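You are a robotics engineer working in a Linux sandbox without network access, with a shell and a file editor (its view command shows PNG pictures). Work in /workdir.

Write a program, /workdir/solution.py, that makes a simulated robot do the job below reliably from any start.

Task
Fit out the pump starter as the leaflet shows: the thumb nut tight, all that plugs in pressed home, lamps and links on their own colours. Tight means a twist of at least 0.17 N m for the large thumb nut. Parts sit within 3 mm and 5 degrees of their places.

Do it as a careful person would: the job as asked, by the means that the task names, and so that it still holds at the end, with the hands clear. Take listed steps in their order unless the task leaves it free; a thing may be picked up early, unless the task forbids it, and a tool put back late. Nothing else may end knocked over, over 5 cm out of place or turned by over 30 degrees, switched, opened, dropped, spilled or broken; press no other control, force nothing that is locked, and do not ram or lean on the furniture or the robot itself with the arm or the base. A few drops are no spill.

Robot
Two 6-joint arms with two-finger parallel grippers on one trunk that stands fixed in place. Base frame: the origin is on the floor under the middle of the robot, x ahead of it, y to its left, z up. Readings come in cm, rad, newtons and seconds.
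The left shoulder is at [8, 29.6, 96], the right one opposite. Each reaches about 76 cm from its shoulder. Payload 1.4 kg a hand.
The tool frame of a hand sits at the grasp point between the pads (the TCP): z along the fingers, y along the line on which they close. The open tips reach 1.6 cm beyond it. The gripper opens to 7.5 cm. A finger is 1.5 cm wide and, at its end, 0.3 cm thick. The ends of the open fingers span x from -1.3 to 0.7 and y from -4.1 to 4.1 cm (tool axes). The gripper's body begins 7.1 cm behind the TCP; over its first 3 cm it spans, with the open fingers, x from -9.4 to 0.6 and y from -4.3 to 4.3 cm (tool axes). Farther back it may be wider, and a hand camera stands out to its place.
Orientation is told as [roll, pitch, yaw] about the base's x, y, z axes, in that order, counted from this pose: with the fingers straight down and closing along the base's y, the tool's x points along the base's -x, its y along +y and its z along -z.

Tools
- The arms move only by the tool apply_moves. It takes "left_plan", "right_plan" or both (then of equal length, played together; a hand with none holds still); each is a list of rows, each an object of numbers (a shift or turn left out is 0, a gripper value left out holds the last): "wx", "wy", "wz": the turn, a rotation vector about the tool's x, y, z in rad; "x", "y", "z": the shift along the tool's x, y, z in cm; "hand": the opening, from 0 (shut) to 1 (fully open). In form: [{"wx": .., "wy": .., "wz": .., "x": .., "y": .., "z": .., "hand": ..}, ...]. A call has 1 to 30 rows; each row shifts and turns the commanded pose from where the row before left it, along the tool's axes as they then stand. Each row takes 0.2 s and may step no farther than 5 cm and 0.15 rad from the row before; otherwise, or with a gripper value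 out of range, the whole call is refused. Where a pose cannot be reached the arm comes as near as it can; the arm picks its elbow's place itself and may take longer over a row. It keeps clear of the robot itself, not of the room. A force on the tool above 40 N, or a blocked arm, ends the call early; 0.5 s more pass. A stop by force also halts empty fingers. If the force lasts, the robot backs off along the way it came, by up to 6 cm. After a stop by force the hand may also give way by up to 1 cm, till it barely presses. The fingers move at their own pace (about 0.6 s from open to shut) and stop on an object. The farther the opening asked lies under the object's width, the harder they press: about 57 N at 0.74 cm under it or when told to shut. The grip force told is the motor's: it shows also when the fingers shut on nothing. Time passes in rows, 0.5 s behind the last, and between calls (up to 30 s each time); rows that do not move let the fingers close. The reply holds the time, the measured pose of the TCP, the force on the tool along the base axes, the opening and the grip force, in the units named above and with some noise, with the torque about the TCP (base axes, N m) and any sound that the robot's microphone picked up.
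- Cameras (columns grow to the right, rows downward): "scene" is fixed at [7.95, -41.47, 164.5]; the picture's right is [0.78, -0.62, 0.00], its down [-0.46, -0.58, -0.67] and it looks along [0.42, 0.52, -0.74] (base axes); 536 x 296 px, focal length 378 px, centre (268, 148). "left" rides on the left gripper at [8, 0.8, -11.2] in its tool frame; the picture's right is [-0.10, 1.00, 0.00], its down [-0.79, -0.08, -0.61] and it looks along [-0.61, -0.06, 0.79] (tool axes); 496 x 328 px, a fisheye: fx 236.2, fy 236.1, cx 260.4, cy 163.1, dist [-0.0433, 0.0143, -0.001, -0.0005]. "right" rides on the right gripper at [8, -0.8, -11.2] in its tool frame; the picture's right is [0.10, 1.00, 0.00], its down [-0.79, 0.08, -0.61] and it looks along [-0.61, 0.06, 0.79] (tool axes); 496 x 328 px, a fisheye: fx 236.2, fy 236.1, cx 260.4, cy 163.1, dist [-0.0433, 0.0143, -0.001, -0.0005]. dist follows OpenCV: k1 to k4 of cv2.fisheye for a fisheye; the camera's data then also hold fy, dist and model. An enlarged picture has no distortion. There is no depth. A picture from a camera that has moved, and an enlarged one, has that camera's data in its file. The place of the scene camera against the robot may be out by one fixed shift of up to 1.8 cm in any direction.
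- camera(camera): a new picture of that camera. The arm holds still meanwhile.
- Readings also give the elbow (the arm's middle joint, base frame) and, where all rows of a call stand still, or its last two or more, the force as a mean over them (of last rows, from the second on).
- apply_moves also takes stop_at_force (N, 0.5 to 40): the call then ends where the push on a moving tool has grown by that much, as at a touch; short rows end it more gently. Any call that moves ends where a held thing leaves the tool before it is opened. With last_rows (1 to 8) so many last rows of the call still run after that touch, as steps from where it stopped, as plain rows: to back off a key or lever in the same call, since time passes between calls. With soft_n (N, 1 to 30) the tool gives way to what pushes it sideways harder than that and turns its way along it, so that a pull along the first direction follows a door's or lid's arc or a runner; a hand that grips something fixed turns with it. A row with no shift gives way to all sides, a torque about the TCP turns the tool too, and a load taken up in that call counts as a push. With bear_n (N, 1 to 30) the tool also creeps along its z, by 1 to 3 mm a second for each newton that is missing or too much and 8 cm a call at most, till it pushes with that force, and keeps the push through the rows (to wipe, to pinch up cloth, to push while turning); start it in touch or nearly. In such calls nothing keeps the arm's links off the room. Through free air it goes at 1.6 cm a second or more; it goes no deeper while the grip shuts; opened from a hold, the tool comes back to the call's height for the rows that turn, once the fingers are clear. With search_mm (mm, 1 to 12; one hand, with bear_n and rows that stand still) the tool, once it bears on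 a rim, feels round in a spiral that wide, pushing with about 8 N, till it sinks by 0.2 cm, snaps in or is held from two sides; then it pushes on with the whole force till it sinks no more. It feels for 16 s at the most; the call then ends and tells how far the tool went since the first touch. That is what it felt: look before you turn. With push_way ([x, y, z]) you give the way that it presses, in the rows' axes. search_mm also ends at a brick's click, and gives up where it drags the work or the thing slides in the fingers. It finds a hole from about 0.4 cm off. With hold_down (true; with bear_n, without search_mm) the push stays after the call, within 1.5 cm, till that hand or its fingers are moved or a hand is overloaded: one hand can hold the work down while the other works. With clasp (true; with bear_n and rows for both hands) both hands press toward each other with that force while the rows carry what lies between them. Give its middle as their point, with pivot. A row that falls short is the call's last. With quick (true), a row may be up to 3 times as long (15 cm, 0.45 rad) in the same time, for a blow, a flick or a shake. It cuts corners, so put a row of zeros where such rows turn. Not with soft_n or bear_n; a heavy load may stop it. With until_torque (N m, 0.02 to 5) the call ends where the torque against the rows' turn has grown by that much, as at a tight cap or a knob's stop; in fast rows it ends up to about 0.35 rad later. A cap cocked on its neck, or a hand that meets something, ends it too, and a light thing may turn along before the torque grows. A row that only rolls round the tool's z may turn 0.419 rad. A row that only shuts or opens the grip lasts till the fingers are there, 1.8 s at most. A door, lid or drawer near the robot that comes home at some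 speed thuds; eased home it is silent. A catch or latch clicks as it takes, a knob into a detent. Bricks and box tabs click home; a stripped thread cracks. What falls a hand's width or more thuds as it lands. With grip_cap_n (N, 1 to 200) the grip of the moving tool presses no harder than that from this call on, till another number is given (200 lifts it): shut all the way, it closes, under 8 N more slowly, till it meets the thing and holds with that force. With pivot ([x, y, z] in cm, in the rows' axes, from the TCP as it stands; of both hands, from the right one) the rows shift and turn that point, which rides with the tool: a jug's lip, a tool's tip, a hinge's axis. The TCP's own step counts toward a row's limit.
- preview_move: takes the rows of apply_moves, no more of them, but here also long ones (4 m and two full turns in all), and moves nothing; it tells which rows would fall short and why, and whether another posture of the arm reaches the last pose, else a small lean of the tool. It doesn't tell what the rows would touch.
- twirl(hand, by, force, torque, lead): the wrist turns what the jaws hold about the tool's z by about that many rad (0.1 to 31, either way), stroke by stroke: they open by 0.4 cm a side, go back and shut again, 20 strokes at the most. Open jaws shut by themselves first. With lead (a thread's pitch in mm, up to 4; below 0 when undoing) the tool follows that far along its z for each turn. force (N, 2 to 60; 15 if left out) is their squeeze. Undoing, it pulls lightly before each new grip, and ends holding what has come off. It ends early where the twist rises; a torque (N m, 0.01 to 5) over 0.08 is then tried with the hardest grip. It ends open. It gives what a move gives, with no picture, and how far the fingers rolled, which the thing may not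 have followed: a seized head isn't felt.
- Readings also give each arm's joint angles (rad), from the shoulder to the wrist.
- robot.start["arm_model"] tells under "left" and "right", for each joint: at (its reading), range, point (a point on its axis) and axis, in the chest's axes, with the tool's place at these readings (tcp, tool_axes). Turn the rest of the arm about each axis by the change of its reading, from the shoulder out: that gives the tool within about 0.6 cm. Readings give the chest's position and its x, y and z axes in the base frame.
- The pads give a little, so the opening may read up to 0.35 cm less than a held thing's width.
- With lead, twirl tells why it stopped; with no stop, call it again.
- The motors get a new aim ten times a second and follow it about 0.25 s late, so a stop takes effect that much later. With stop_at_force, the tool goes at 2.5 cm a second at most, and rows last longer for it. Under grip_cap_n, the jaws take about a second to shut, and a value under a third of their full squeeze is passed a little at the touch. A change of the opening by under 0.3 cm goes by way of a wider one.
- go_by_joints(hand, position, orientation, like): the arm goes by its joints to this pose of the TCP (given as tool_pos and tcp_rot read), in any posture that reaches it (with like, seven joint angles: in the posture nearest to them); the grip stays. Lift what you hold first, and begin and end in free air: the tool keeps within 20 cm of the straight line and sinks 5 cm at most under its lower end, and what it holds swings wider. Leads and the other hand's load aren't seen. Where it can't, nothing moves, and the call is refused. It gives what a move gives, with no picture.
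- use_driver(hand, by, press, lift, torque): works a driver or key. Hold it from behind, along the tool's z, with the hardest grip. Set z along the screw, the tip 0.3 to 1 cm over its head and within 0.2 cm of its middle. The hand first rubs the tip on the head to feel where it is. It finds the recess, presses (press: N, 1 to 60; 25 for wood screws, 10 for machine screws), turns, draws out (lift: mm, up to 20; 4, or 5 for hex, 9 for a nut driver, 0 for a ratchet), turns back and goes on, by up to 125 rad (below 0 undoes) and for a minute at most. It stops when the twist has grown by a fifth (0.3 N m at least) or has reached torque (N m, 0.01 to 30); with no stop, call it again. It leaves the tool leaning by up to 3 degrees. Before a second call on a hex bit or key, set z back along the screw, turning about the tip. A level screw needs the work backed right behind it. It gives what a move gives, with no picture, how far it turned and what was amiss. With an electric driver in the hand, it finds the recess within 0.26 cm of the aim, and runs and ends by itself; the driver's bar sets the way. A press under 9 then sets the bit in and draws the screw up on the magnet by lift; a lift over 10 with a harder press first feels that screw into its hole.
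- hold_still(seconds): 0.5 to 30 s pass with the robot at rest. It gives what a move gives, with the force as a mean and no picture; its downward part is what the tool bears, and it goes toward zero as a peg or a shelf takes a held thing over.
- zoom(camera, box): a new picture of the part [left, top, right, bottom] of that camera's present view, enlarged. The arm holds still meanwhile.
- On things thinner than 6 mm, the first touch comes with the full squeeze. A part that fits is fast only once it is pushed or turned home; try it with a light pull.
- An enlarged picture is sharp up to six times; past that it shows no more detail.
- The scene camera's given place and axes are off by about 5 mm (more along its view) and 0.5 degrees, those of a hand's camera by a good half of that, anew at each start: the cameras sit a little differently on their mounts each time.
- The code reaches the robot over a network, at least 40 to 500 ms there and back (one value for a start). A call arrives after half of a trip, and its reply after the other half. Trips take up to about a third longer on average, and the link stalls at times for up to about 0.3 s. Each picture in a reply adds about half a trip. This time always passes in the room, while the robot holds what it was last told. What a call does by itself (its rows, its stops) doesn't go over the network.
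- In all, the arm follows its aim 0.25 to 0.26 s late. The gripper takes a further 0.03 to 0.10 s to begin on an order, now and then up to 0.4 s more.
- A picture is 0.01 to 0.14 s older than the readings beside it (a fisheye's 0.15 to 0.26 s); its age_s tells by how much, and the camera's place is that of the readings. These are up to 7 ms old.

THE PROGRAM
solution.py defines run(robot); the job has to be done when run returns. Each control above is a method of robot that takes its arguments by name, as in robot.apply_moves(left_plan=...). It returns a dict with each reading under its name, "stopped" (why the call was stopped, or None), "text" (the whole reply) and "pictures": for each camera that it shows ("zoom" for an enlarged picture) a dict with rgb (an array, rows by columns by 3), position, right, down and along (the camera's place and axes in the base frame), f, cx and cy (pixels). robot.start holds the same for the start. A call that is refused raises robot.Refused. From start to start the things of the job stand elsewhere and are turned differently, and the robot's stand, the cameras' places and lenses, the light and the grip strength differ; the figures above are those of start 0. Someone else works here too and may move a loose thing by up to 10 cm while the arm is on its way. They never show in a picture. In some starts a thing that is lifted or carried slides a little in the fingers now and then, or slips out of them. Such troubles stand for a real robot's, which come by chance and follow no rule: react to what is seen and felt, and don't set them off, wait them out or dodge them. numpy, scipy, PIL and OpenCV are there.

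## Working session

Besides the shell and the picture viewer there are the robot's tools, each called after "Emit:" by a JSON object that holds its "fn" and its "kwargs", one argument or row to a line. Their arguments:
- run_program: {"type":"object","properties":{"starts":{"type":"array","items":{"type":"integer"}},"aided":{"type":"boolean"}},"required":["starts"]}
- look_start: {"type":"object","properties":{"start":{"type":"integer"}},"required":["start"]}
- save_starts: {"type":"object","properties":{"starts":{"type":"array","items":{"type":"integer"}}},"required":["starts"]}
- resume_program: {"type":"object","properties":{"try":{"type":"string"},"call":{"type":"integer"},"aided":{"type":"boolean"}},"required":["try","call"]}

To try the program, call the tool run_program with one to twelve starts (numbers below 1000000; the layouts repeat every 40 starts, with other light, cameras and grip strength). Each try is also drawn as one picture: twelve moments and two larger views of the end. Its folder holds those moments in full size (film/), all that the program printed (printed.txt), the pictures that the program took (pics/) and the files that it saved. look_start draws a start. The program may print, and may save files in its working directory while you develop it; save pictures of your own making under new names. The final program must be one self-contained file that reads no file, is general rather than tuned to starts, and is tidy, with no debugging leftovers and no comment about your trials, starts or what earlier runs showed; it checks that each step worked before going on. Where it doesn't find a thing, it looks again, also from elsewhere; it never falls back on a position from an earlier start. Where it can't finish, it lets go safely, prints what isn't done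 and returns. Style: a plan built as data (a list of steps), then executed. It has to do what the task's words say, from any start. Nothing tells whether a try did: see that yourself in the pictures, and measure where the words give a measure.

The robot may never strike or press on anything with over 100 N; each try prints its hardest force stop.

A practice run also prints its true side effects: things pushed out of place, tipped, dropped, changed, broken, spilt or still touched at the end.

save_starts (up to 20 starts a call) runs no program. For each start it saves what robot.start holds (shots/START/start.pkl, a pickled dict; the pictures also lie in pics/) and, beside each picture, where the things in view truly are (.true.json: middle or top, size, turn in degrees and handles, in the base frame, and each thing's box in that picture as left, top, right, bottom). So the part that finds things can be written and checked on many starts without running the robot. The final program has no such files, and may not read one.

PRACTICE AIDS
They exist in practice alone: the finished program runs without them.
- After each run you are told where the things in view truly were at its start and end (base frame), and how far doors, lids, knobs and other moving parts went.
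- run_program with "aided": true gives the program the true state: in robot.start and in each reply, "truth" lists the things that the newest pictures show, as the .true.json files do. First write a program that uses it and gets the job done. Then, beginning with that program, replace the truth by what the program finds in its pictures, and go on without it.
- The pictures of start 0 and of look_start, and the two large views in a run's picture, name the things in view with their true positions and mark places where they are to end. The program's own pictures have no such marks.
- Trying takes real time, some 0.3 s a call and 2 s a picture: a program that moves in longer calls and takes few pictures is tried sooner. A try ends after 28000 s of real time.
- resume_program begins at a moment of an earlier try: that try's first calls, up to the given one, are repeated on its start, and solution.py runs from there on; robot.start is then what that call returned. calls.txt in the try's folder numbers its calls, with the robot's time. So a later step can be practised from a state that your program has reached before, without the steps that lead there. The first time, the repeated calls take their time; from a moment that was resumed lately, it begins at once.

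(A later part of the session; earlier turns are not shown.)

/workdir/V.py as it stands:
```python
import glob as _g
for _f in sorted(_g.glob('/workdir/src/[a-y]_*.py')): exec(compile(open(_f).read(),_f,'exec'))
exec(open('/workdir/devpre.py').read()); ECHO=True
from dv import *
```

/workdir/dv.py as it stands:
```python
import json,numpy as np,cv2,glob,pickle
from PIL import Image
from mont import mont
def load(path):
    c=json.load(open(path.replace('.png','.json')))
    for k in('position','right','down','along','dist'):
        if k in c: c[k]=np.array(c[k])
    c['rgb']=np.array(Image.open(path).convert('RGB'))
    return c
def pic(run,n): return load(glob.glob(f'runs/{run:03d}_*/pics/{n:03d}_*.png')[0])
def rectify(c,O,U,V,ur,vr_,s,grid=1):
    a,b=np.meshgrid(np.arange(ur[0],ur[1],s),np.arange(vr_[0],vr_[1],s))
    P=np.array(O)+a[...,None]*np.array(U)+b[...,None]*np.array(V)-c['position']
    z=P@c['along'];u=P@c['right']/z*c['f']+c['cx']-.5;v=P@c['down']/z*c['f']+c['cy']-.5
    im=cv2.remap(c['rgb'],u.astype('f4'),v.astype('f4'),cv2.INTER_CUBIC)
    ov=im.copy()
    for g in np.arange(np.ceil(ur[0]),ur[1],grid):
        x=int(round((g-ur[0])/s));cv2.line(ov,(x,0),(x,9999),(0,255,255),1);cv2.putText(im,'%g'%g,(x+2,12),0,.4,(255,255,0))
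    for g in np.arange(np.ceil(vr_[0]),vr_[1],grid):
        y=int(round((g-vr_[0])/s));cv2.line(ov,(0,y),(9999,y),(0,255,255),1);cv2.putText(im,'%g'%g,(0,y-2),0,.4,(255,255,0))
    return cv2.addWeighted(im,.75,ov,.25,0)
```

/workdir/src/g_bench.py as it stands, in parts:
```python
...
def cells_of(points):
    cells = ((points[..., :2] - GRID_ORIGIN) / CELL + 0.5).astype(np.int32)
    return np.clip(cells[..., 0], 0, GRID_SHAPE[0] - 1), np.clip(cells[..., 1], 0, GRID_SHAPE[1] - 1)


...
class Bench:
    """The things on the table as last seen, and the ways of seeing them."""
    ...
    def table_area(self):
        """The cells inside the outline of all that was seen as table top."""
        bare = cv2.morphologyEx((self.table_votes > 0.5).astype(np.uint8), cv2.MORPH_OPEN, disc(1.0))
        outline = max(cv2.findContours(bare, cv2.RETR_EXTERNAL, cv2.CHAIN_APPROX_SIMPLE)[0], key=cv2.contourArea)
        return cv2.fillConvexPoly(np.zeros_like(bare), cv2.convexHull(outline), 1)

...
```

```bash
cd /workdir; W=260 ./L 19 7 'stroke|nut|SAID|STOP'; cat runs/019_start7/printed.txt | tail -5
```

```text
[574] nut .87 [.004 -.004 .1]
[593] stroke 0 20 2.34 16.5 [.11, .011, .06, .013, .06, .011, .05, .02, .08, .028, .11, .025] [-5.7 -.5 -1.2] [-.054 .25 -.293]
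[604] stroke 1 20 2.31 16.5 [.07, .022, .1, .021, .01, .007, .03, .017, .04, .019, .07, .022] [-7.7 1. .] [.041 .232 -.248]
[610] nut .814 [.003 -.004 .055]
[617] stroke 2 20 2.32 16.4 [.07, .021, .1, .022, .03, .013, .01, .022, .11, .017, .11, .018] [-7.1 .7 .1] [.018 .205 -.398]
[628] stroke 3 20 2.36 16.1 [.06, .021, .04, .017, .11, .007, .04, .013, .05, .019, .07, .011] [-7.6 .5 1.] [-.01 .244 -.381]
[634] nut .762 [.002 -.003 -.021]
[641] stroke 4 20 2.32 16.1 [.09, .025, .08, .025, .05, .012, .08, .018, .11, .015, .02, .017] [-4.5 .3 -.2] [-.011 .105 -.102]
[652] stroke 5 20 2.3 16.6 [.12, .031, .14, .027, .1, .021, .15, .022, .15, .023, .19, .024] [-7.2 -1. -1.] [.098 .094 -.264]
[657] nut .784 [.001 -.001 -.069]
[665] stroke 6 20 2.29 16.2 [.2, .035, .19, .037, .21, .03, .11, .025, .1, .032, .13, .036] [2.1 .1 .4] [-.101 .281 -.1]
[676] stroke 7 10 2.32 9.4 [.16, .03, .11, .027, .17, .019, .05, .021, .06, .023, .14, .03] [-6.7 -.2 -.2] [-.017 .178 -.24]
[682] nut .757 [.002 -.003 -.055]
[690] stroke 8 14 2.33 12.1 [.19, .03, .18, .031, .2, .023, .09, .025, .12, .019, .05, .021] [.8 -.5 -.1] [-.08 .092 -.295]
[701] stroke 9 20 2.34 16.9 [.15, .031, .14, .035, .17, .024, .06, .031, .12, .027, .28, .024] [-6.9 -.1 .1] [.191 -.194 -.398]
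[712] nut .8 [.002 -.002 -.049]
[720] stroke 10 28 2.26 26.7 [.19, .026, .22, .025, .15, .021, .21, .025, .34, .026, .23, .035] [-5. .2 -.4] [-.383 .577 -.26]
[730] stroke 11 40 2.31 32.6 [.21, .038, .3, .038, .28, .028, .23, .029, .31, .032, .39, .028] [-7.6 .3 .7] [.154 -.016 -.109]
[736] nut .769 [-. .002 -.071]
[755] stroke 12 57 2.28 55.3 [.41, .041, .48, .05, .51, .047, .37, .041, .47, .043, .64, .037] [-8.9 -.3 -.4] [.151 -.004 -.05]
```

```bash
cd /workdir
cat x2.py; W=230 ./L 18 7 | head -40; cat src/e_arm.py
```

```text
def body(r):
    f=Fitter(r); f.survey(1); h=f.hands['left']
    f.travel(h,pose(turn([1.267,2.041,-0.535]),(63.0,11,90)))
    B=f.board.local.copy()
    h.rest(); pc=h.look_at(carry(B,(2,-2,2)),9); f.track(h,pc,f.board,1.5,3*DEG)
    def burst(tag):
        LOG(tag,h.reply['clock'],h.read[:3,3],np.array(h.reply['left_joint angles']))
        ds=[r.zoom(camera='left',box=[140,20,380,260])['pictures']['zoom'] for k in range(4)]
        for d in ds:
            read=camera_pose(d)@inv(h.told_mount); pc=Picture(d,h.gain)
            fit=max((f.fit(h,[pc],f.board,B,1.5,3*DEG,s) for s in (COARSE,(16,12,8)+COARSE)),key=lambda x:x.quality)
            true=B@inv(h.mount@fit.pose)
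            LOG('   >',round(fit.quality,2),d['age_s'],'read',read[:3,3],'true',true[:3,3],'err',difference(read,true))
        h.rest(); LOG('   >',h.reply['clock'],h.read[:3,3],np.array(h.reply['left_joint angles']))
    for x in (63,65.5,66.5):
        h.follow([pose(turn([1.267,2.041,-0.535]),(x-1,11,92))]); h.rest()
        h.follow([pose(turn([1.267,2.041,-0.535]),(x,11,86))]); burst('> down')
        h.shift(np.array([0,0,-0.7,0,0,0.])); burst('> step')
run=dev_run(body)
[401] track left board .84 400 [.033 -.022 .126 -. -.003 .001]
[401] nut .814 [-. .001 .571]
[406] stroke 0 2.3 17.4 [.08, .023, .07, .023, .09, .02] [-3.7 .7 -1.2] [.024 .007 -.225]
[413] stroke 1 2.31 16.2 [.11, .026, .11, .023, .05, .022] [-4.6 .8 1.1] [-.031 .074 -.06]
[429] stroke 2 2.32 16.2 [.02, .017, .1, .025, .15, .033] [-7.4 .7 -.1] [.004 .261 -.134]
[434] track left board .83 385 [.008 -.002 .035 -. -.001 .001]
[434] nut .738 [. .001 .486]
[438] stroke 3 2.32 16.6 [.09, .026, .08, .02, .05, .027] [-4.8 .2 .1] [.006 .071 -.296]
[445] stroke 4 2.31 16.4 [.04, .02, .1, .019, .01, .008] [3.6 .6 1.5] [-.02 .131 .026]
[452] stroke 5 2.32 16.1 [.08, .028, .06, .022, .09, .023] [-7.5 .4 .] [.025 .13 -.211]
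[457] track left board .82 383 [.011 .025 -.002 .001 -.001 .002]
[457] nut .744 [. .002 .409]
[461] stroke 6 2.29 16.4 [.06, .023, .07, .021, .03, .021] [-7.5 .5 .1] [.037 .073 -.108]
[468] stroke 7 2.33 16.9 [.08, .021, .06, .014, .1, .02] [-6.2 .4 .8] [.028 .128 -.112]
[478] stroke 8 2.32 16.9 [.07, .019, .05, .014, -.02, .014] [-6.7 -.6 -1.7] [.035 -.028 -.205]
[484] track left board .81 374 [.007 -.036 -.018 . -.002 -.]
[484] nut .818 [.003 -.004 .331]
[491] stroke 9 2.32 16.5 [.09, .021, .1, .014, .07, .021] [-4.4 -.7 -.5] [-.001 .09 -.214]
[498] stroke 10 2.31 16.3 [.07, .028, .08, .017, .09, .015] [-6.3 .3 .6] [.041 .054 -.018]
[506] stroke 11 2.34 16.2 [.13, .028, .05, .016, .11, .021] [-7. -.1 -.4] [-.044 .07 -.471]
[506] CHECK s 506
[512] track left board .76 276 [.007 .003 .012 .001 -.002 -.001]
[512] nut .826 [.004 -.004 .255]
[524] stroke 12 2.32 16.5 [.05, .016, .08, .017, .06, .025] [-1.6 .2 .2] [-.028 .209 .102]
[535] stroke 13 2.29 15.9 [.03, .013, .06, .012, .05, .015] [-6.1 -.8 -1.4] [-.006 .183 -.136]
[542] stroke 14 2.32 16.7 [.09, .024, .09, .009, .1, .01] [-8.3 -.3 .6] [.035 .063 -.093]
[548] track left board .79 293 [.013 .01 -.029 -. -. .002]
[548] nut .81 [.001 . .176]
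[552] stroke 15 2.32 15.9 [.06, .025, .04, .02, .03, .015] [-3. .3 -1.5] [-.092 .024 -.359]
[560] stroke 16 2.28 16.8 [.07, .022, .08, .012, .03, .01] [-9.3 2.9 1.8] [-.037 -.029 -.154]
[567] stroke 17 2.33 16.7 [.06, .021, .09, .016, .1, .02] [1. . 1.] [.055 .184 -.001]
[567] CHECK s 567
# ---------------------------------------------------------------- the arms

def read_pose(reply, side):
    return pose(Rotation.from_euler("xyz", reply[side + "_tcp_rot"]).as_matrix() @ FINGERS_DOWN,
                reply[side + "_tool_pos"])


def camera_pose(data):
    return pose(square_axes([data["right"], data["down"], data["along"]]), data["position"])


class Arm:
    """The joints of one arm in closed form: a swivel, three parallel hinges, a wrist hinge and a roll."""
    STIFFNESS = np.array([8000, 8000, 8000, 1000, 1000, 1000])

    def __init__(self, start, side):
        model = start["arm_model"][side]
        chest = pose(square_axes(start["chest axes"]), start["chest position"])
        joints = [k for k, (low, high) in enumerate(model["range"]) if high > low]
        self.ranges = np.array(model["range"])[joints]
        points = carry(chest, model["point"])[joints]
        axes = unit(np.array(model["axis"])[joints] @ chest[:3, :3].T)
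        tool = chest @ pose(square_axes(model["tool_axes"]), model["tcp"])
        wrist = points[5] + axes[5] * ((points[4] - points[5]) @ axes[5])
        self.wrist = carry(inv(tool), wrist)
        self.base = np.r_[points[0, :2], points[1, 2]]
        self.lengths = norm(np.diff([self.base, *points[1:4], wrist], axis=0), axis=1)
        angles, own_axes = self.chain(tool[None])[:2]
        self.reference, self.signs = angles[0], np.sign(dot(own_axes[0], axes))
        self.readings = np.array(model["at"])[joints]

    def chain(self, tools):
        """For a stack of tool poses: the joints' angles, axes and points, and the reach left over."""
        offset, upper, lower, link = self.lengths
        across, along = tools[:, :3, 0], tools[:, :3, 2]
        wrist = tools[:, :3, :3] @ self.wrist + tools[:, :3, 3]
        out = unit((wrist - self.base) * [1, 1, 0])
        normal = np.cross(UP, out)
        last = unit(along - dot(along, normal)[:, None] * normal)
        shoulder, hinge, hinge_axis = self.base + offset * out, wrist - link * last, np.cross(normal, last)
        span = norm(hinge - shoulder, axis=1)
        rise = np.arctan2((hinge - shoulder)[:, 2], dot(hinge - shoulder, out))
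        bends = [np.arccos(np.clip((a * a + span ** 2 - b * b) / (2 * a * span), -1, 1))
                 for a, b in ((upper, lower), (lower, upper))]
        elbow = shoulder + upper * (np.cos(rise + bends[0])[:, None] * out + np.sin(rise + bends[0])[:, None] * UP)
        angles = [np.arctan2(out[:, 1], out[:, 0]), -rise - bends[0], bends[0] + bends[1],
                  rise - bends[1] - np.arctan2(last[:, 2], dot(last, out)),
                  np.arctan2(-dot(along, normal), dot(along, last)),
                  np.arctan2(dot(np.cross(hinge_axis, across), along), dot(hinge_axis, across))]
        axes = [UP + 0 * out, normal, normal, normal, hinge_axis, along]
        points = [self.base + 0 * out, shoulder, elbow, hinge, wrist, wrist]
        return np.stack(angles, 1), np.stack(axes, 1), np.stack(points, 1), upper + lower - span

    def slack(self, tools):
        """How much reach (cm) and how much turn of the most strained joint (rad) each pose leaves."""
        angles, _, _, reach = self.chain(tools)
        readings = self.readings + self.signs * wrap(angles - self.reference)
        return reach, np.minimum(readings - self.ranges[:, 0], self.ranges[:, 1] - readings).min(1)

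    def jacobians(self, tools):
        angles, axes, points, _ = self.chain(tools)
        return np.concatenate([np.cross(axes, tools[:, None, :3, 3] - points), axes], 2).transpose(0, 2, 1), angles

    def bent(self, tool, changes):
        """The tool's pose once each joint has turned on by so much."""
        _, axes, points, _ = self.chain(tool[None])
        for rotation, point in zip(turn(axes[0] * changes[:, None])[::-1], points[0, ::-1]):
            tool = pose(rotation, point - rotation @ point) @ tool
        return tool

    def give(self, tool, point, force, torque=(0, 0, 0)):
        """How far each soft joint must be aimed ahead to push with a force (N) at a point, and a torque (N cm)."""
        wrench = np.r_[force, np.cross(point - tool[:3, 3], force) + torque]
        return self.jacobians(tool[None])[0][0].T @ wrench / self.STIFFNESS


class PoseErrors:
    """Learns from sightings where the tool truly is for each reading: a Gaussian process over the joints."""
    SMOOTH = np.diag([0.13] * 3 + [0.003] * 3) ** 2
    RECENT = np.diag([0.05] * 3 + [0.002] * 3) ** 2
    NOISE = np.diag([0.01] * 3 + [0.0005] * 3) ** 2

    def __init__(self, arm):
        self.arm, self.sightings = arm, []
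        self.pivot = arm.base * [1, 0, 1] + 30 * AHEAD

    def features(self, tools):
        jacobians, angles = self.arm.jacobians(tools)
        rigid = np.zeros((len(tools), 6, 12))
        rigid[:, :3, :3] = 0.15 * tools[:, :3, :3]
        rigid[:, 3:, 3:6] = 0.003 * tools[:, :3, :3]
        rigid[:, :3, 6:9] = np.eye(3)
        rigid[:, :3, 9:] = np.cross(np.eye(3), tools[:, None, :3, 3] - self.pivot).transpose(0, 2, 1)
        rigid[:, 3:, 9:] = np.eye(3)
        rigid[:, :, 9:] *= [0.003, 0.003, 0.05]
        shapes = [0.021 + 0 * angles, 0.0033 * np.sin(angles), 0.0033 * np.cos(angles)]
        return np.concatenate([rigid] + [jacobians * shape[:, None] for shape in shapes], 2), angles

    def likeness(self, angles):
        return np.exp(-((angles[:, None] - self.angles) ** 2).sum(2))

    def learn(self, read, true, doubt):
        """Takes in one sighting; `doubt` is the covariance of the true pose in its own frame."""
        lever = adjoint(pose(true[:3, :3]))
        error, doubt = difference(read, true), lever @ doubt @ lever.T + self.NOISE
        if self.sightings and self.sightings[-1][0] is read:
            _, earlier, earlier_doubt = self.sightings.pop()
            gain = earlier_doubt @ inv(earlier_doubt + doubt)
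            error, doubt = earlier + gain @ (error - earlier), gain @ doubt
        self.sightings.append((read, error, doubt))
        reads, errors, doubts = map(np.array, zip(*self.sightings))
        features, self.angles = self.features(reads)
        features, order = features.reshape(6 * len(reads), -1), np.arange(len(reads))
        recency = 0.6 ** np.abs(order[:, None] - order)
        kernel = features @ features.T + np.kron(self.likeness(self.angles), self.SMOOTH) + np.kron(recency, self.RECENT)
        for k, noise in enumerate(doubts):
            kernel[6 * k:6 * k + 6, 6 * k:6 * k + 6] += noise
        weights = np.linalg.solve(kernel, errors.ravel())
        self.linear = features.T @ weights
        self.local = weights.reshape(-1, 6) @ self.SMOOTH
        self.latest = recency[-1] @ weights.reshape(-1, 6) @ self.RECENT

    def errors(self, reads):
        if not self.sightings:
            return np.zeros((len(reads), 6))
        features, angles = self.features(reads)
        return features @ self.linear + self.likeness(angles) @ self.local + self.latest

    def true(self, read):
        return offset_by(read, self.errors(read[None])[0])

    def reads(self, tools, rounds=3):
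        """The readings at which the tool truly has each of these poses."""
        reads = tools
        for _ in range(rounds):
            reads = offset_by(tools, -self.errors(reads))
        return reads
```

```bash
cd /workdir; W=230 ./L 17 7 | tail -42; ls runs/017_start7 | head -30; grep -n "def body" -A40 runs/017_start7/solution.py 2>/dev/null | tail -45
```

```text
[365] path left 1 .17
[368] track left board .85 271 [-.052 -.153 .002 -. -.001 .003]
[368] grip thumb nut [.92] 34 [-.003 -.077 .001 -. .002 .001]
[374] track left board .76 179 [-.023 -.056 -.01 -. .002 .004]
[375] grip thumb nut [.7] 68 [.016 -.001 -.011 .001 .003 -.001]
[376] lined up [.042 -.014 1.521 . .003 .001]
[379] lowered [.005 .002 .583 -. .005 .001]
[380] press 1.5 [-.024 -.067 .547 .003 . -.002] [2.5 -1.7 3.3] [-.04, .18, -.08]
[381] press 3 [-.038 -.07 .463 .004 -.005 .002] [-.7 1.4 3.5] [.02, .0, -.02]
[382] press 4.5 [-.034 -.101 .38 .004 -.001 .001] [-.6 -.3 5.6] [.05, -.01, -.02]
[383] press 6 [-.026 -.001 .31 .004 -. .001] [-.3 -1.6 7.9] [-.04, .11, -.06]
[385] track left board .74 207 [-.071 -.023 -.275 -.002 .005 .005]
[385] grip thumb nut [.89] 32 [.012 -. .001 . -. -.]
[385] at [.013 -.003 .505]
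[386] CHECK on 386
[387] turn 30 [.069 .098 .552 .006 -.015 .023] [2.6 -1.2 4.9] [-.04, .02, .07]
[388] turn 15 [.057 .075 .484 .003 -.012 .023] [-1.9 -.6 5.7] [-.15, -.12, .08]
[389] turn 0 [.017 .008 .443 .003 -.005 .017] [-4.2 1.3 6.7] [-.02, -.17, .11]
[390] turn -15 [-.057 -.041 .419 .001 -.007 .015] [-2.4 .5 3.1] [-.03, .08, .06]
[391] turn -30 [-.081 -.044 .384 .003 -.004 .012] [-3.3 .4 4.1] [-.13, -.08, .09]
[392] turn -45 [-.084 .007 .383 .004 -.002 .012] [-4.1 -.6 3.3] [-.18, -.04, .06]
[395] track left board .78 190 [-.058 -.194 -.023 .004 . -.007]
[395] grip thumb nut [.86] 31 [.008 .001 .01 . -. -.]
[395] at [.028 -.051 .556]
[396] CHECK turned 396
[397] press -2 [.034 -.036 .639 -.004 -.012 .01] [-.7 .3 -2.3] [-.16, .19, .02]
[398] press -4 [.073 -.051 .706 -.002 -.012 .01] [-7. -.2 -3.2] [-.16, -.06, .0]
[399] press -6 [.075 -.08 .795 -.001 -.014 .008] [-8.3 .9 -4.7] [-.11, .04, -.01]
[401] track left board .76 188 [.117 -.033 .227 . -.003 -.007]
[401] grip thumb nut [.83] 30 [.001 . .011 . -.001 .]
[401] at [.012 -.045 .633]
calls.txt
colours.pkl
film
film.png
fit_0368_board.jpg
fit_0368_grip.jpg
fit_0374_board.jpg
fit_0375_grip.jpg
fit_0385_board.jpg
fit_0385_grip.jpg
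fit_0395_board.jpg
fit_0395_grip.jpg
fit_0401_board.jpg
fit_0401_grip.jpg
lines.txt
log.pkl
pics
printed.txt
solution.py
state_0386.pkl
state_0396.pkl
533-    rows = np.concatenate(found)
534-    if in_view is not None:
535-        rows = rows[in_view(rows[:, :3])]
536-    points, outward, colours, owners = rows[:, :3], rows[:, 3:6], rows[:, 6].astype(int), rows[:, 7].astype(np.int64)
537-    own = [(body, np.eye(4))]
538-    distance, rays = norm(points - eye, axis=1), unit(points - eye)
539-    keep = first_hits(own, eye, rays, -0.03, owners)[0] > distance - 0.12
540-    keep &= first_hits(around, eye, rays, 0.06)[0] > distance - 0.6
541-    behind = first_hits(own + list(around), eye, unit(points + 0.08 * outward - eye), 0.0, owners)[1]
542-    keep &= (behind != colours) | (colours < 0) | (owners == 0)
543-    return Edges(points[keep], outward[keep], colours[keep])
544-
545-
546-def visible_edges(picture, body, cam_body, others, spacing=7.0):
547-    def in_view(points):
548-        seen = carry(cam_body, points)
549-        return picture.shows(picture.pixels(seen), 4) & (seen[:, 2] > 2)
550-
551-    body_cam = inv(cam_body)
552-    around = [(other, body_cam @ frame) for other, frame in others]
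553-    return body_edges(body, body_cam[:3, 3], spacing / picture.f, around, in_view)
554-
555-
556-def project_edges(picture, edges, cam_body):
557-    points = carry(cam_body, edges.points)
558-    pixels = picture.pixels(points)
--
1805:def body(r):
1806-    f=restore(r,'/workdir/runs/016_start7/state_0365.pkl'); p=f.things['thumb nut']; h=p.holder
1807-    seat=f.board.pose@p.seat; rad=math.atan2(*(seat[:3,3]-h.arm.base)[[1,0]])
1808-    z=inv(p.local)[:3,2]; own=math.atan2(z[1],z[0])
1809-    at=lambda a:seat@upright(0,0,0,rad+a*DEG-own)
1810-    f.travel(h,raised(at(45),p.travel+1.5)@inv(p.local)); f.sight(h,p)
1811-    lead=f.lower(h,p,at(45),p.travel-.1)
1812-    for F in (1.5,3,4.5,6): f.press(h,p,at(45),lead,F)
1813-    f.sight(h,p); LOG('at',difference(seat,p.pose)[:3]); h.look_at(p.pose[:3,3],2.5); CHECK(f,'on')
1814-    ht=p.pose[2,3]-seat[2,3]+.15
1815-    for a in range(30,-46,-15):
1816-        base=offset_by(h.reading_for(raised(at(a),ht)@inv(p.local)),lead)
1817-        h.aim_at([h.arm.bent(base,h.arm.give(base,(base@p.local)[:3,3],-4*UP))])
1818-        LOG('turn',a,difference(at(a),p.pose),h.force,h.reply['left_torque'])
1819-    f.ease(h,lead); f.sight(h,p); LOG('at',difference(seat,p.pose)[:3]); h.look_at(p.pose[:3,3],2.5); CHECK(f,'turned')
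1820-    for F in (-2,-4,-6): f.press(h,p,at(-45),lead,F)
1821-    f.sight(h,p); LOG('at',difference(seat,p.pose)[:3]); h.look_at(p.pose[:3,3],2.5)
1822-run=dev_run(body)
```

```bash
cd /workdir; cat src/a_geom.py | head -130; grep -n "^def \|^class \|    def " src/b_solid.py src/d_vision.py src/a_mat.py
```

```text
"""Fits out the pump starter as its leaflet shows.

The hand cameras measure every part against solid models of the kit.  Lengths are in cm, angles in rad,
poses are 4 x 4 matrices, and `a_b` names the pose of b in the frame of a.
"""
import itertools
import math
from collections import namedtuple

import cv2
import numpy as np
from numpy.linalg import inv, norm
from scipy.spatial import ConvexHull
from scipy.spatial.transform import Rotation


class Trouble(Exception):
    """A step did not come out as it should."""


# ---------------------------------------------------------------- poses

DEG = math.pi / 180
AHEAD, LEFT, UP = np.eye(3)
FINGERS_DOWN = np.diag([-1.0, 1.0, -1.0])


def turn(vector):
    return Rotation.from_rotvec(vector).as_matrix()


def turn_vector(rotation):
    return Rotation.from_matrix(rotation).as_rotvec()


def pose(rotation=np.eye(3), place=(0, 0, 0)):
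    result = np.eye(4)
    result[:3, :3] = rotation
    result[:3, 3] = place
    return result


def upright(x, y, z=0.0, yaw=0.0):
    return pose(turn([0, 0, yaw]), (x, y, z))


def yaws(count):
    return [upright(0, 0, 0, 2 * math.pi * k / count) for k in range(count)]


def raised(frame, height):
    return upright(0, 0, height) @ frame


def wrap(angle):
    return (angle + math.pi) % (2 * math.pi) - math.pi


def carry(frame, points):
    return np.asarray(points, float) @ frame[:3, :3].T + frame[:3, 3]


def unit(vectors):
    return vectors / (norm(vectors, axis=-1, keepdims=True) + 1e-12)


def dot(first, second):
    return (first * second).sum(-1)


def nudge(six):
    """The pose made of a shift and a rotation vector."""
    return pose(turn(six[3:]), six[:3])


def six_of(frame):
    return np.r_[frame[:3, 3], turn_vector(frame[:3, :3])]


def difference(first, second):
    """The shift and the rotation vector that lead from the first pose to the second, in the outer frame."""
    return np.r_[second[:3, 3] - first[:3, 3], turn_vector(second[:3, :3] @ first[:3, :3].T)]


def offset_by(frames, sixes):
    """Undoes `difference`, for one pose or for a stack of them."""
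    result = np.array(frames)
    result[..., :3, :3] = turn(sixes[..., 3:]) @ frames[..., :3, :3]
    result[..., :3, 3] += sixes[..., :3]
    return result


def between(first, second, step, angle):
    """Poses that lead evenly from the first (left out) to the second."""
    change = difference(first, second)
    count = math.ceil(max(norm(change[:3]) / step, norm(change[3:]) / angle, 1e-6))
    return [offset_by(first, change * k / count) for k in range(1, count + 1)]


def adjoint(frame):
    """Carries a small nudge given in a frame over to the frame around it."""
    rotation = frame[:3, :3]
    return np.block([[rotation, np.cross(np.eye(3), frame[:3, 3]) @ rotation], [np.zeros((3, 3)), rotation]])


def doubt_about(frame, shift, angle):
    """The covariance of a pose that may be shifted along, and turned about, the axes of the given frame."""
    lever = adjoint(frame) * np.r_[np.broadcast_to(shift, 3), np.broadcast_to(angle, 3)]
    return lever @ lever.T


def tool_rotation(yaw, pitch):
    """Fingers down, leaned outward by pitch, heading along yaw."""
    return turn([0, 0, yaw]) @ turn([0, -pitch, 0]) @ FINGERS_DOWN


def square_axes(columns):
    left, _, right = np.linalg.svd(np.transpose(columns))
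    return left @ right


src/b_solid.py:3:class Solid:
src/b_solid.py:6:    def __init__(self, points, colour, bevel=0.0, outlined=True):
src/b_solid.py:15:    def entry(self, eye, rays, margin=0.0):
src/b_solid.py:28:    def gap(self, points):
src/b_solid.py:32:    def outline(self, eye):
src/b_solid.py:49:def ring_of(x, y, radius, count=32):
src/b_solid.py:54:def at_height(outline, z):
src/b_solid.py:58:def block(x, y, length, width, z0, z1, colour, bevel=0.0, corner=0.0):
src/b_solid.py:69:def lathe(x, y, profile, colour, bevel=0.0):
src/b_solid.py:74:def drum(x, y, radius, z0, z1, colour, bevel=0.0):
src/b_solid.py:78:def circle_mark(x, y, z, radius, colour=SHINY):
src/b_solid.py:82:def moved(body, frame):
src/b_solid.py:87:def joined(*bodies):
src/b_solid.py:91:def first_hits(scene, eye, rays, margin=0.0, skip=None):
src/d_vision.py:3:def colour_features(rgb):
src/d_vision.py:8:def colour_table():
src/d_vision.py:23:class Picture:
src/d_vision.py:28:    def __init__(self, data, gain=1.0):
src/d_vision.py:37:    def set_gain(self, gain):
src/d_vision.py:43:    def material(self, colour, blur=0.0):
src/d_vision.py:49:    def edge_map(self, way, reach):
src/d_vision.py:60:    def pixels(self, points):
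src/d_vision.py:63:    def shows(self, pixels, border=2):
src/d_vision.py:67:def sample(image, pixels):
src/d_vision.py:71:def pixels_of(picture, frames, points):
src/d_vision.py:82:def spread(starts, ends, spacing):
src/d_vision.py:92:def edge_points(piece, eye, pairs, fractions):
src/d_vision.py:101:def body_edges(body, eye, spacing, around=(), in_view=None):
src/d_vision.py:129:def visible_edges(picture, body, cam_body, others, spacing=7.0):
src/d_vision.py:130:    def in_view(points):
src/d_vision.py:139:def project_edges(picture, edges, cam_body):
src/d_vision.py:146:def find_edges(picture, pixels, normals, colours, stride, reach=6):
src/d_vision.py:171:def pixel_slopes(picture, edges, cam_body):
src/d_vision.py:179:def colour_along(picture, pixels, colours, blur=0.0):
src/d_vision.py:191:def fit_pose(picture, body, guess, doubt, others=(), strides=COARSE, start=None):
src/d_vision.py:212:def scatter_fit(picture, body, guess, doubt, others):
src/d_vision.py:241:def fit_surely(picture, body, guess, doubt, others, strides=COARSE):
src/d_vision.py:250:def covered(picture, scene, margin):
src/d_vision.py:258:def colours_of(body):
src/d_vision.py:262:def radius_of(body):
src/d_vision.py:266:def polar_places(near, far, step):
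src/d_vision.py:277:def search_plane(picture, camera, body, rests, level, hidden, count=4):
```

```bash
cd /workdir; sed -n 186,311p src/d_vision.py; cat ed.py
```

```text
Fit = namedtuple("Fit", "pose quality count doubt")
COARSE, FINE = (8, 4, 2, 1, 1), (3, 1, 1)


def fit_pose(picture, body, guess, doubt, others=(), strides=COARSE, start=None):
    """Refines the body's pose in the camera frame; `doubt` is the guess's covariance in the body's frame."""
    current, prior = guess if start is None else start, inv(doubt)
    for stride in strides:
        edges = visible_edges(picture, body, current, others)
        if not len(edges.points):
            return Fit(guess, 0.0, 0, doubt)
        _, pixels, normals = project_edges(picture, edges, current)
        slopes = pixel_slopes(picture, edges, current)
        misses, weights = find_edges(picture, pixels, normals, edges.colours, stride)
        step, strayed = np.zeros(6), six_of(inv(guess) @ current)
        for scale in np.array([3, 2, 1.4, 1, 0.8, 0.8]) * stride:
            trust = weights / (1 + ((misses - slopes @ step) / scale) ** 2) ** 2 / (1.5 * stride) ** 2
            information = slopes.T @ (slopes * trust[:, None]) + prior
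            step = np.linalg.solve(information, slopes.T @ (trust * misses) - prior @ strayed)
        current = current @ nudge(step)
    tints = colour_along(picture, (pixels - 3 * normals)[None], edges.colours)[0]
    agree = (np.abs(misses - slopes @ step) < 1.8) & (weights > 0.1) & (tints > 0.1)
    return Fit(current, agree.mean(), int(agree.sum()), inv(information))


def scatter_fit(picture, body, guess, doubt, others):
    """Tries thousands of poses spread as the doubt allows, and refines those whose edges match best."""
    edges = visible_edges(picture, body, guess, others)
    if len(edges.points) < 6:
        return Fit(guess, 0.0, 0, doubt)
    edges = Edges(*(field[::len(field) // 90 + 1] for field in edges))
    _, _, normals = project_edges(picture, edges, guess)
    directions = np.round(np.arctan2(normals[:, 1], normals[:, 0]) * Picture.WAYS / math.pi).astype(int) % Picture.WAYS
    root, random = np.linalg.cholesky(doubt), np.random.default_rng(0)
    chosen = np.zeros((1, 6))
    for width, reach in ((1.3, 6), (0.4, 4), (0.15, 2)):
        draws = np.repeat(chosen, 4000 // len(chosen), 0)
        draws += width * random.standard_normal(draws.shape)
        frames = guess @ offset_by(np.tile(np.eye(4), (len(draws), 1, 1)), draws @ root.T)
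        pixels = pixels_of(picture, frames, edges.points)
        match = np.empty(pixels.shape[:2], np.float32)
        for way in np.unique(directions):
            match[:, directions == way] = sample(picture.edge_map(way, reach), pixels[:, directions == way])
        match *= 0.4 + 0.6 * colour_along(picture, pixels - (reach + 1) * np.float32(normals), edges.colours, 1.5)
        order = np.argsort(0.004 * (draws ** 2).sum(1) - match.mean(1))[:200]
        distinct = []
        for index in order:
            if len(distinct) < 20 and all(np.abs(pixels[index] - pixels[other]).max() > 1.5 * reach for other in distinct):
                distinct.append(index)
        chosen = draws[distinct]
    fits = [fit_pose(picture, body, guess, doubt, others, (1, 1), start) for start in frames[distinct[:3]]]
    return max(fits, key=lambda fit: fit.quality)


def fit_surely(picture, body, guess, doubt, others, strides=COARSE):
    """The plain fit if that is good, else the better of it and a scattered search."""
    fit = fit_pose(picture, body, guess, doubt, others, strides)
    if fit.quality > 0.78:
        return fit
    other = scatter_fit(picture, body, guess, doubt, others)
    return other if other.quality > fit.quality + 0.02 else fit


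def covered(picture, scene, margin):
    """A map of the pixels that the bodies, given in the camera frame, take up."""
    grid = np.stack(np.meshgrid(*(np.arange(1.5, size, 4) for size in picture.size)), -1)
    rays = unit(np.dstack([(grid - picture.centre) / picture.f, np.ones(grid.shape[:2])]))
    hit = np.isfinite(first_hits(scene, np.zeros(3), rays.reshape(-1, 3), margin)[0])
    return cv2.resize(hit.reshape(grid.shape[:2]).astype(np.float32), tuple(picture.size.tolist()))


def colours_of(body):
    return {piece.colour for piece in [*body.solids, *body.marks] if piece.colour >= 0}


def radius_of(body):
    return max(norm(solid.points[:, :2], axis=1).max() for solid in body.solids)


def polar_places(near, far, step):
    """Frames spread over a ring about the origin, each with its x pointing outward."""
    ranges = np.arange(near, far, step)
    turns = [np.arange(-math.pi, math.pi, step / r) for r in ranges]
    ranges, turns = np.repeat(ranges, [len(t) for t in turns]), np.concatenate(turns)
    frames = np.tile(np.eye(4), (len(turns), 1, 1))
    frames[:, :3, :3] = turn(turns[:, None] * UP)
    frames[:, :3, 3] = ranges[:, None] * frames[:, :3, 0]
    return frames


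def search_plane(picture, camera, body, rests, level, hidden, count=4):
    """The poses on a level plane at which the body's coloured outline best matches the picture, with their scores."""
    radius, cam_room = radius_of(body), inv(camera)
    step, inset = 0.35 + radius / 20, 0.3 + radius / 35
    clear = cv2.copyMakeBorder(1 - hidden[1:-1, 1:-1], 1, 1, 1, 1, cv2.BORDER_CONSTANT, value=0)
    tinted = sum(picture.material(colour) for colour in colours_of(body))
    tinted = cv2.dilate(tinted * clear, np.ones((5, 5))) * clear
    floor = np.maximum(picture.material(TABLE, 1.0), hidden)
    middle = carry(rests[0], np.mean([solid.centre for solid in body.solids], 0))
    found = []
    for near, far in ((1, 14), (14, 25), (25, 40), (40, 60), (60, 80)):
        frames = upright(*camera[:2, 3], level) @ polar_places(near, far, step)
        frames = frames[tinted[tuple(np.clip(pixels_of(picture, cam_room @ frames, [middle * UP])[:, 0], 0, picture.size - 1).astype(int).T[::-1])] > 0.4]
        eye = np.array([-(near + far) / 2, 0, camera[2, 3] - level])
        blur = round(0.4 * step * picture.f / norm(eye), 1)
        for rest in rests if len(frames) else ():
            edges = body_edges(body, carry(inv(rest), eye), (0.25 + radius / 6) / norm(eye))
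            chosen = np.flatnonzero(edges.colours >= 0)
            points, outward, shades = (field[chosen[::len(chosen) // 60 + 1]] for field in edges)
            points, outward = carry(rest, points), outward @ rest[:3, :3].T
            inner, outer = (pixels_of(picture, cam_room @ frames, points + side * outward) for side in (-inset, inset))
            contrast = colour_along(picture, inner, shades, blur)
            contrast -= colour_along(picture, outer, shades, blur) * sample(clear, outer)
            lowest = np.argsort(points[:, 2] + 0.3 * points[:, 0])[:len(points) // 4 + 1]
            apron = sample(floor, pixels_of(picture, cam_room @ frames, points[lowest] + (inset + 0.6) * outward[lowest]))
            scores = (contrast * sample(clear, inner)).mean(1) + 0.3 * apron.mean(1)
            found += [(scores[k], frames[k] @ rest) for k in np.argsort(-scores)[:25]]
    best = []
    for score, frame in sorted(found, key=lambda item: -item[0])[:300]:
        changes = (difference(frame, other) for _, other in best)
        if len(best) < count and all(norm(c[:3]) > 1.5 or len(rests) > 1 and norm(c[3:]) > 0.5 for c in changes):
            best.append((score, frame))
    return best


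def sub(f,a,b,n=1):
    f='/workdir/src/'+f if not f.startswith('/') else f
    s=open(f).read(); assert s.count(a)>=1,(f,a); open(f,'w').write(s.replace(a,b) if n==0 else s.replace(a,b,n))
def cut(f,a,b,new):
    """replace from the start of a up to (not including) b"""
    f='/workdir/src/'+f
    s=open(f).read(); i=s.index(a); j=s.index(b,i+1) if b else len(s); open(f,'w').write(s[:i]+new+s[j:])
```

```bash
cd /workdir; cat rl.py | head -40; ls runs/016_start*/state*; cat > t_tab.py <<'EOF'
from V import *
import pickle,glob
ims=[]
for d in sorted(glob.glob('runs/016_start*'))[:4]:
    st=pickle.load(open(sorted(glob.glob(d+'/state*'))[0],'rb'))
    v=st['votes'].astype(np.float32)
    class B: table_votes=v
    a=Bench.table_area(B)
    im=np.dstack([v*255,v*255,a*120.]).astype(np.uint8)
    for k,(h,l,*m) in st['things'].items():
        if h is None and l is not None:
            c=cells_of(l[:3,3]); cv2.circle(im,(int(c[1]),int(c[0])),4,(255,0,0),-1)
    for x in range(10,100,10):
        for y in range(-50,60,10):
            c=cells_of(np.array([x,y,0.])); cv2.circle(im,(int(c[1]),int(c[0])),1,(0,255,255) if y else (255,0,255),-1)
    ims.append(im[::-1,::-1])
cv2.imwrite('v/a.png',cv2.resize(np.vstack([np.hstack(ims[:2]),np.hstack(ims[2:4])]),None,fx=.8,fy=.8)[...,::-1])
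EOF
python t_tab.py
```

```text
from V import *
def zooms(run,start):
    """call number -> picture data"""
    d=f'runs/{run:03d}_start{start}'; log=pickle.load(open(d+'/log.pkl','rb'))
    calls=[k for k,l in enumerate(log) if l[0]=='zoom']; files=sorted(glob.glob(d+'/pics/*_zoom.png'),key=lambda f:int(f.split('/')[-1].split('_')[0]))
    return dict(zip(calls,files)),log
class Fake: pass
def state(run,start,n):
    import glob
    p=f'runs/{run:03d}_start{start}/state_{n:04d}.pkl'; r=Fake(); st=pickle.load(open(p,'rb'))
    f=restore(r,p); return f
runs/016_start1/state_0034.pkl
runs/016_start1/state_0056.pkl
runs/016_start1/state_0080.pkl
runs/016_start1/state_0107.pkl
runs/016_start1/state_0127.pkl
runs/016_start1/state_0154.pkl
runs/016_start11/state_0034.pkl
runs/016_start11/state_0054.pkl
runs/016_start11/state_0088.pkl
runs/016_start11/state_0119.pkl
runs/016_start11/state_0149.pkl
runs/016_start11/state_0171.pkl
runs/016_start11/state_0198.pkl
runs/016_start3/state_0034.pkl
runs/016_start3/state_0055.pkl
runs/016_start3/state_0078.pkl
runs/016_start3/state_0101.pkl
runs/016_start3/state_0128.pkl
runs/016_start3/state_0160.pkl
runs/016_start3/state_0195.pkl
runs/016_start3/state_0219.pkl
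runs/016_start3/state_0266.pkl
runs/016_start7/state_0034.pkl
runs/016_start7/state_0064.pkl
runs/016_start7/state_0092.pkl
runs/016_start7/state_0125.pkl
runs/016_start7/state_0193.pkl
runs/016_start7/state_0215.pkl
runs/016_start7/state_0241.pkl
runs/016_start7/state_0271.pkl
runs/016_start7/state_0293.pkl
runs/016_start7/state_0316.pkl
runs/016_start7/state_0341.pkl
runs/016_start7/state_0362.pkl
runs/016_start7/state_0365.pkl
```

View /workdir/v/a.png

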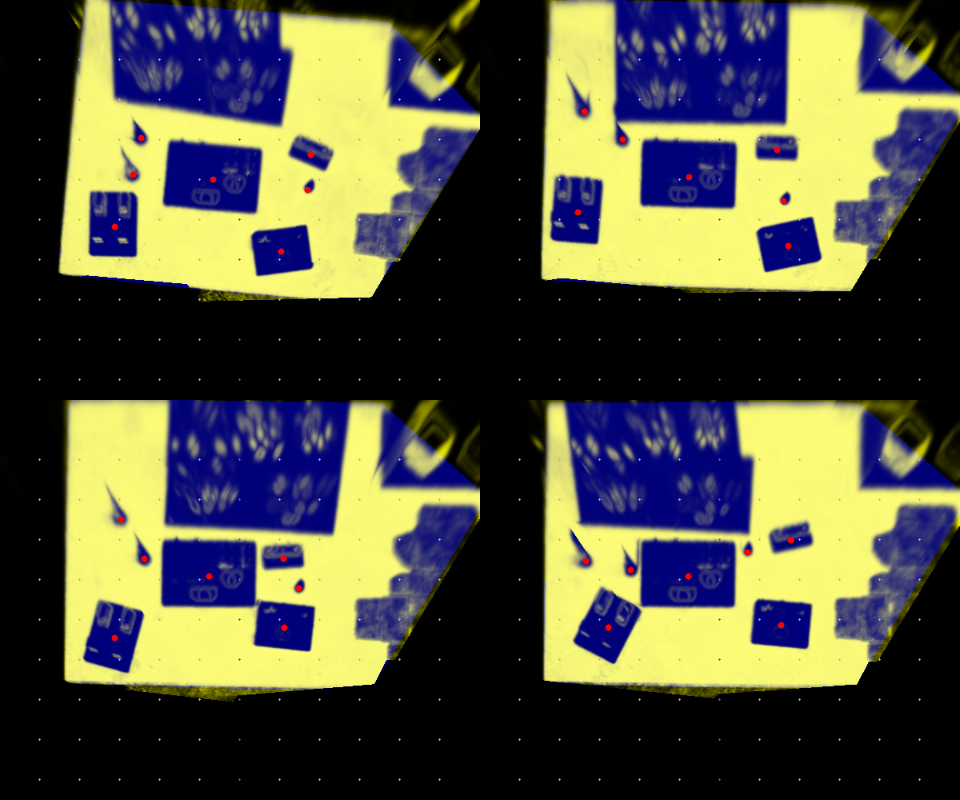

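View /workdir/runs/019_start7/film.png

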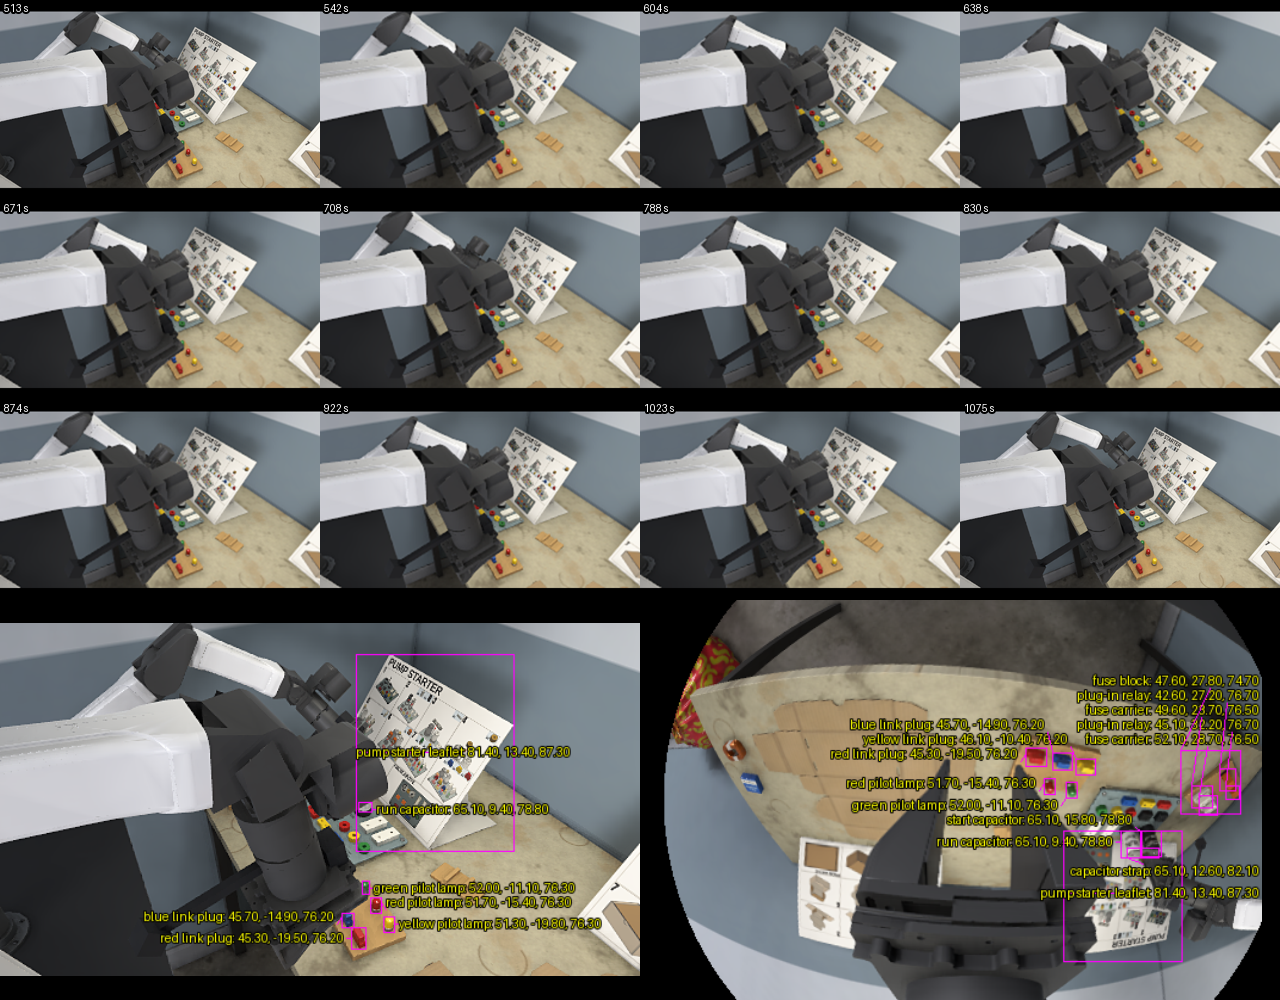

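```bash
cd /workdir; cat t_plan4.py; cat V.py
```

```text
from t_plan import *
def fitter_of(i):
    b=bench_of(i); b.__class__=Fitter; b.table_votes[150:330,150:510]=1; return b
if __name__=='__main__':
  for i in range(int(sys.argv[1]),40,int(sys.argv[2])):
    b=fitter_of(i)
    for n in ('start capacitor','run capacitor'): p=b.things[n];p.holder,p.local=b.board,p.seat
    p=b.things['strap']; t=time.time(); r=b.route(p); m=r.taking(); T=p.pose@m.stance
    low=min(carry(T,s.points)[:,2].min() for s in fingers_at(m.width).solids)-.05-75.7
    print(i,f'{m.cost:.1f} {m.hand.side} skew {np.degrees(six_of(m.swivel)[5]):.0f} lean {np.degrees(np.arcsin(T[2,1])):.0f} open {m.opening:.1f} low {low:.2f} {desc(T)} reach {m.hand.arm.slack(T[None])[0][0]:.1f} stops {len(r.stops)} {time.time()-t:.0f}s',flush=True)
import glob as _g
for _f in sorted(_g.glob('/workdir/src/[a-y]_*.py')): exec(compile(open(_f).read(),_f,'exec'))
exec(open('/workdir/devpre.py').read()); ECHO=True
from dv import *
```

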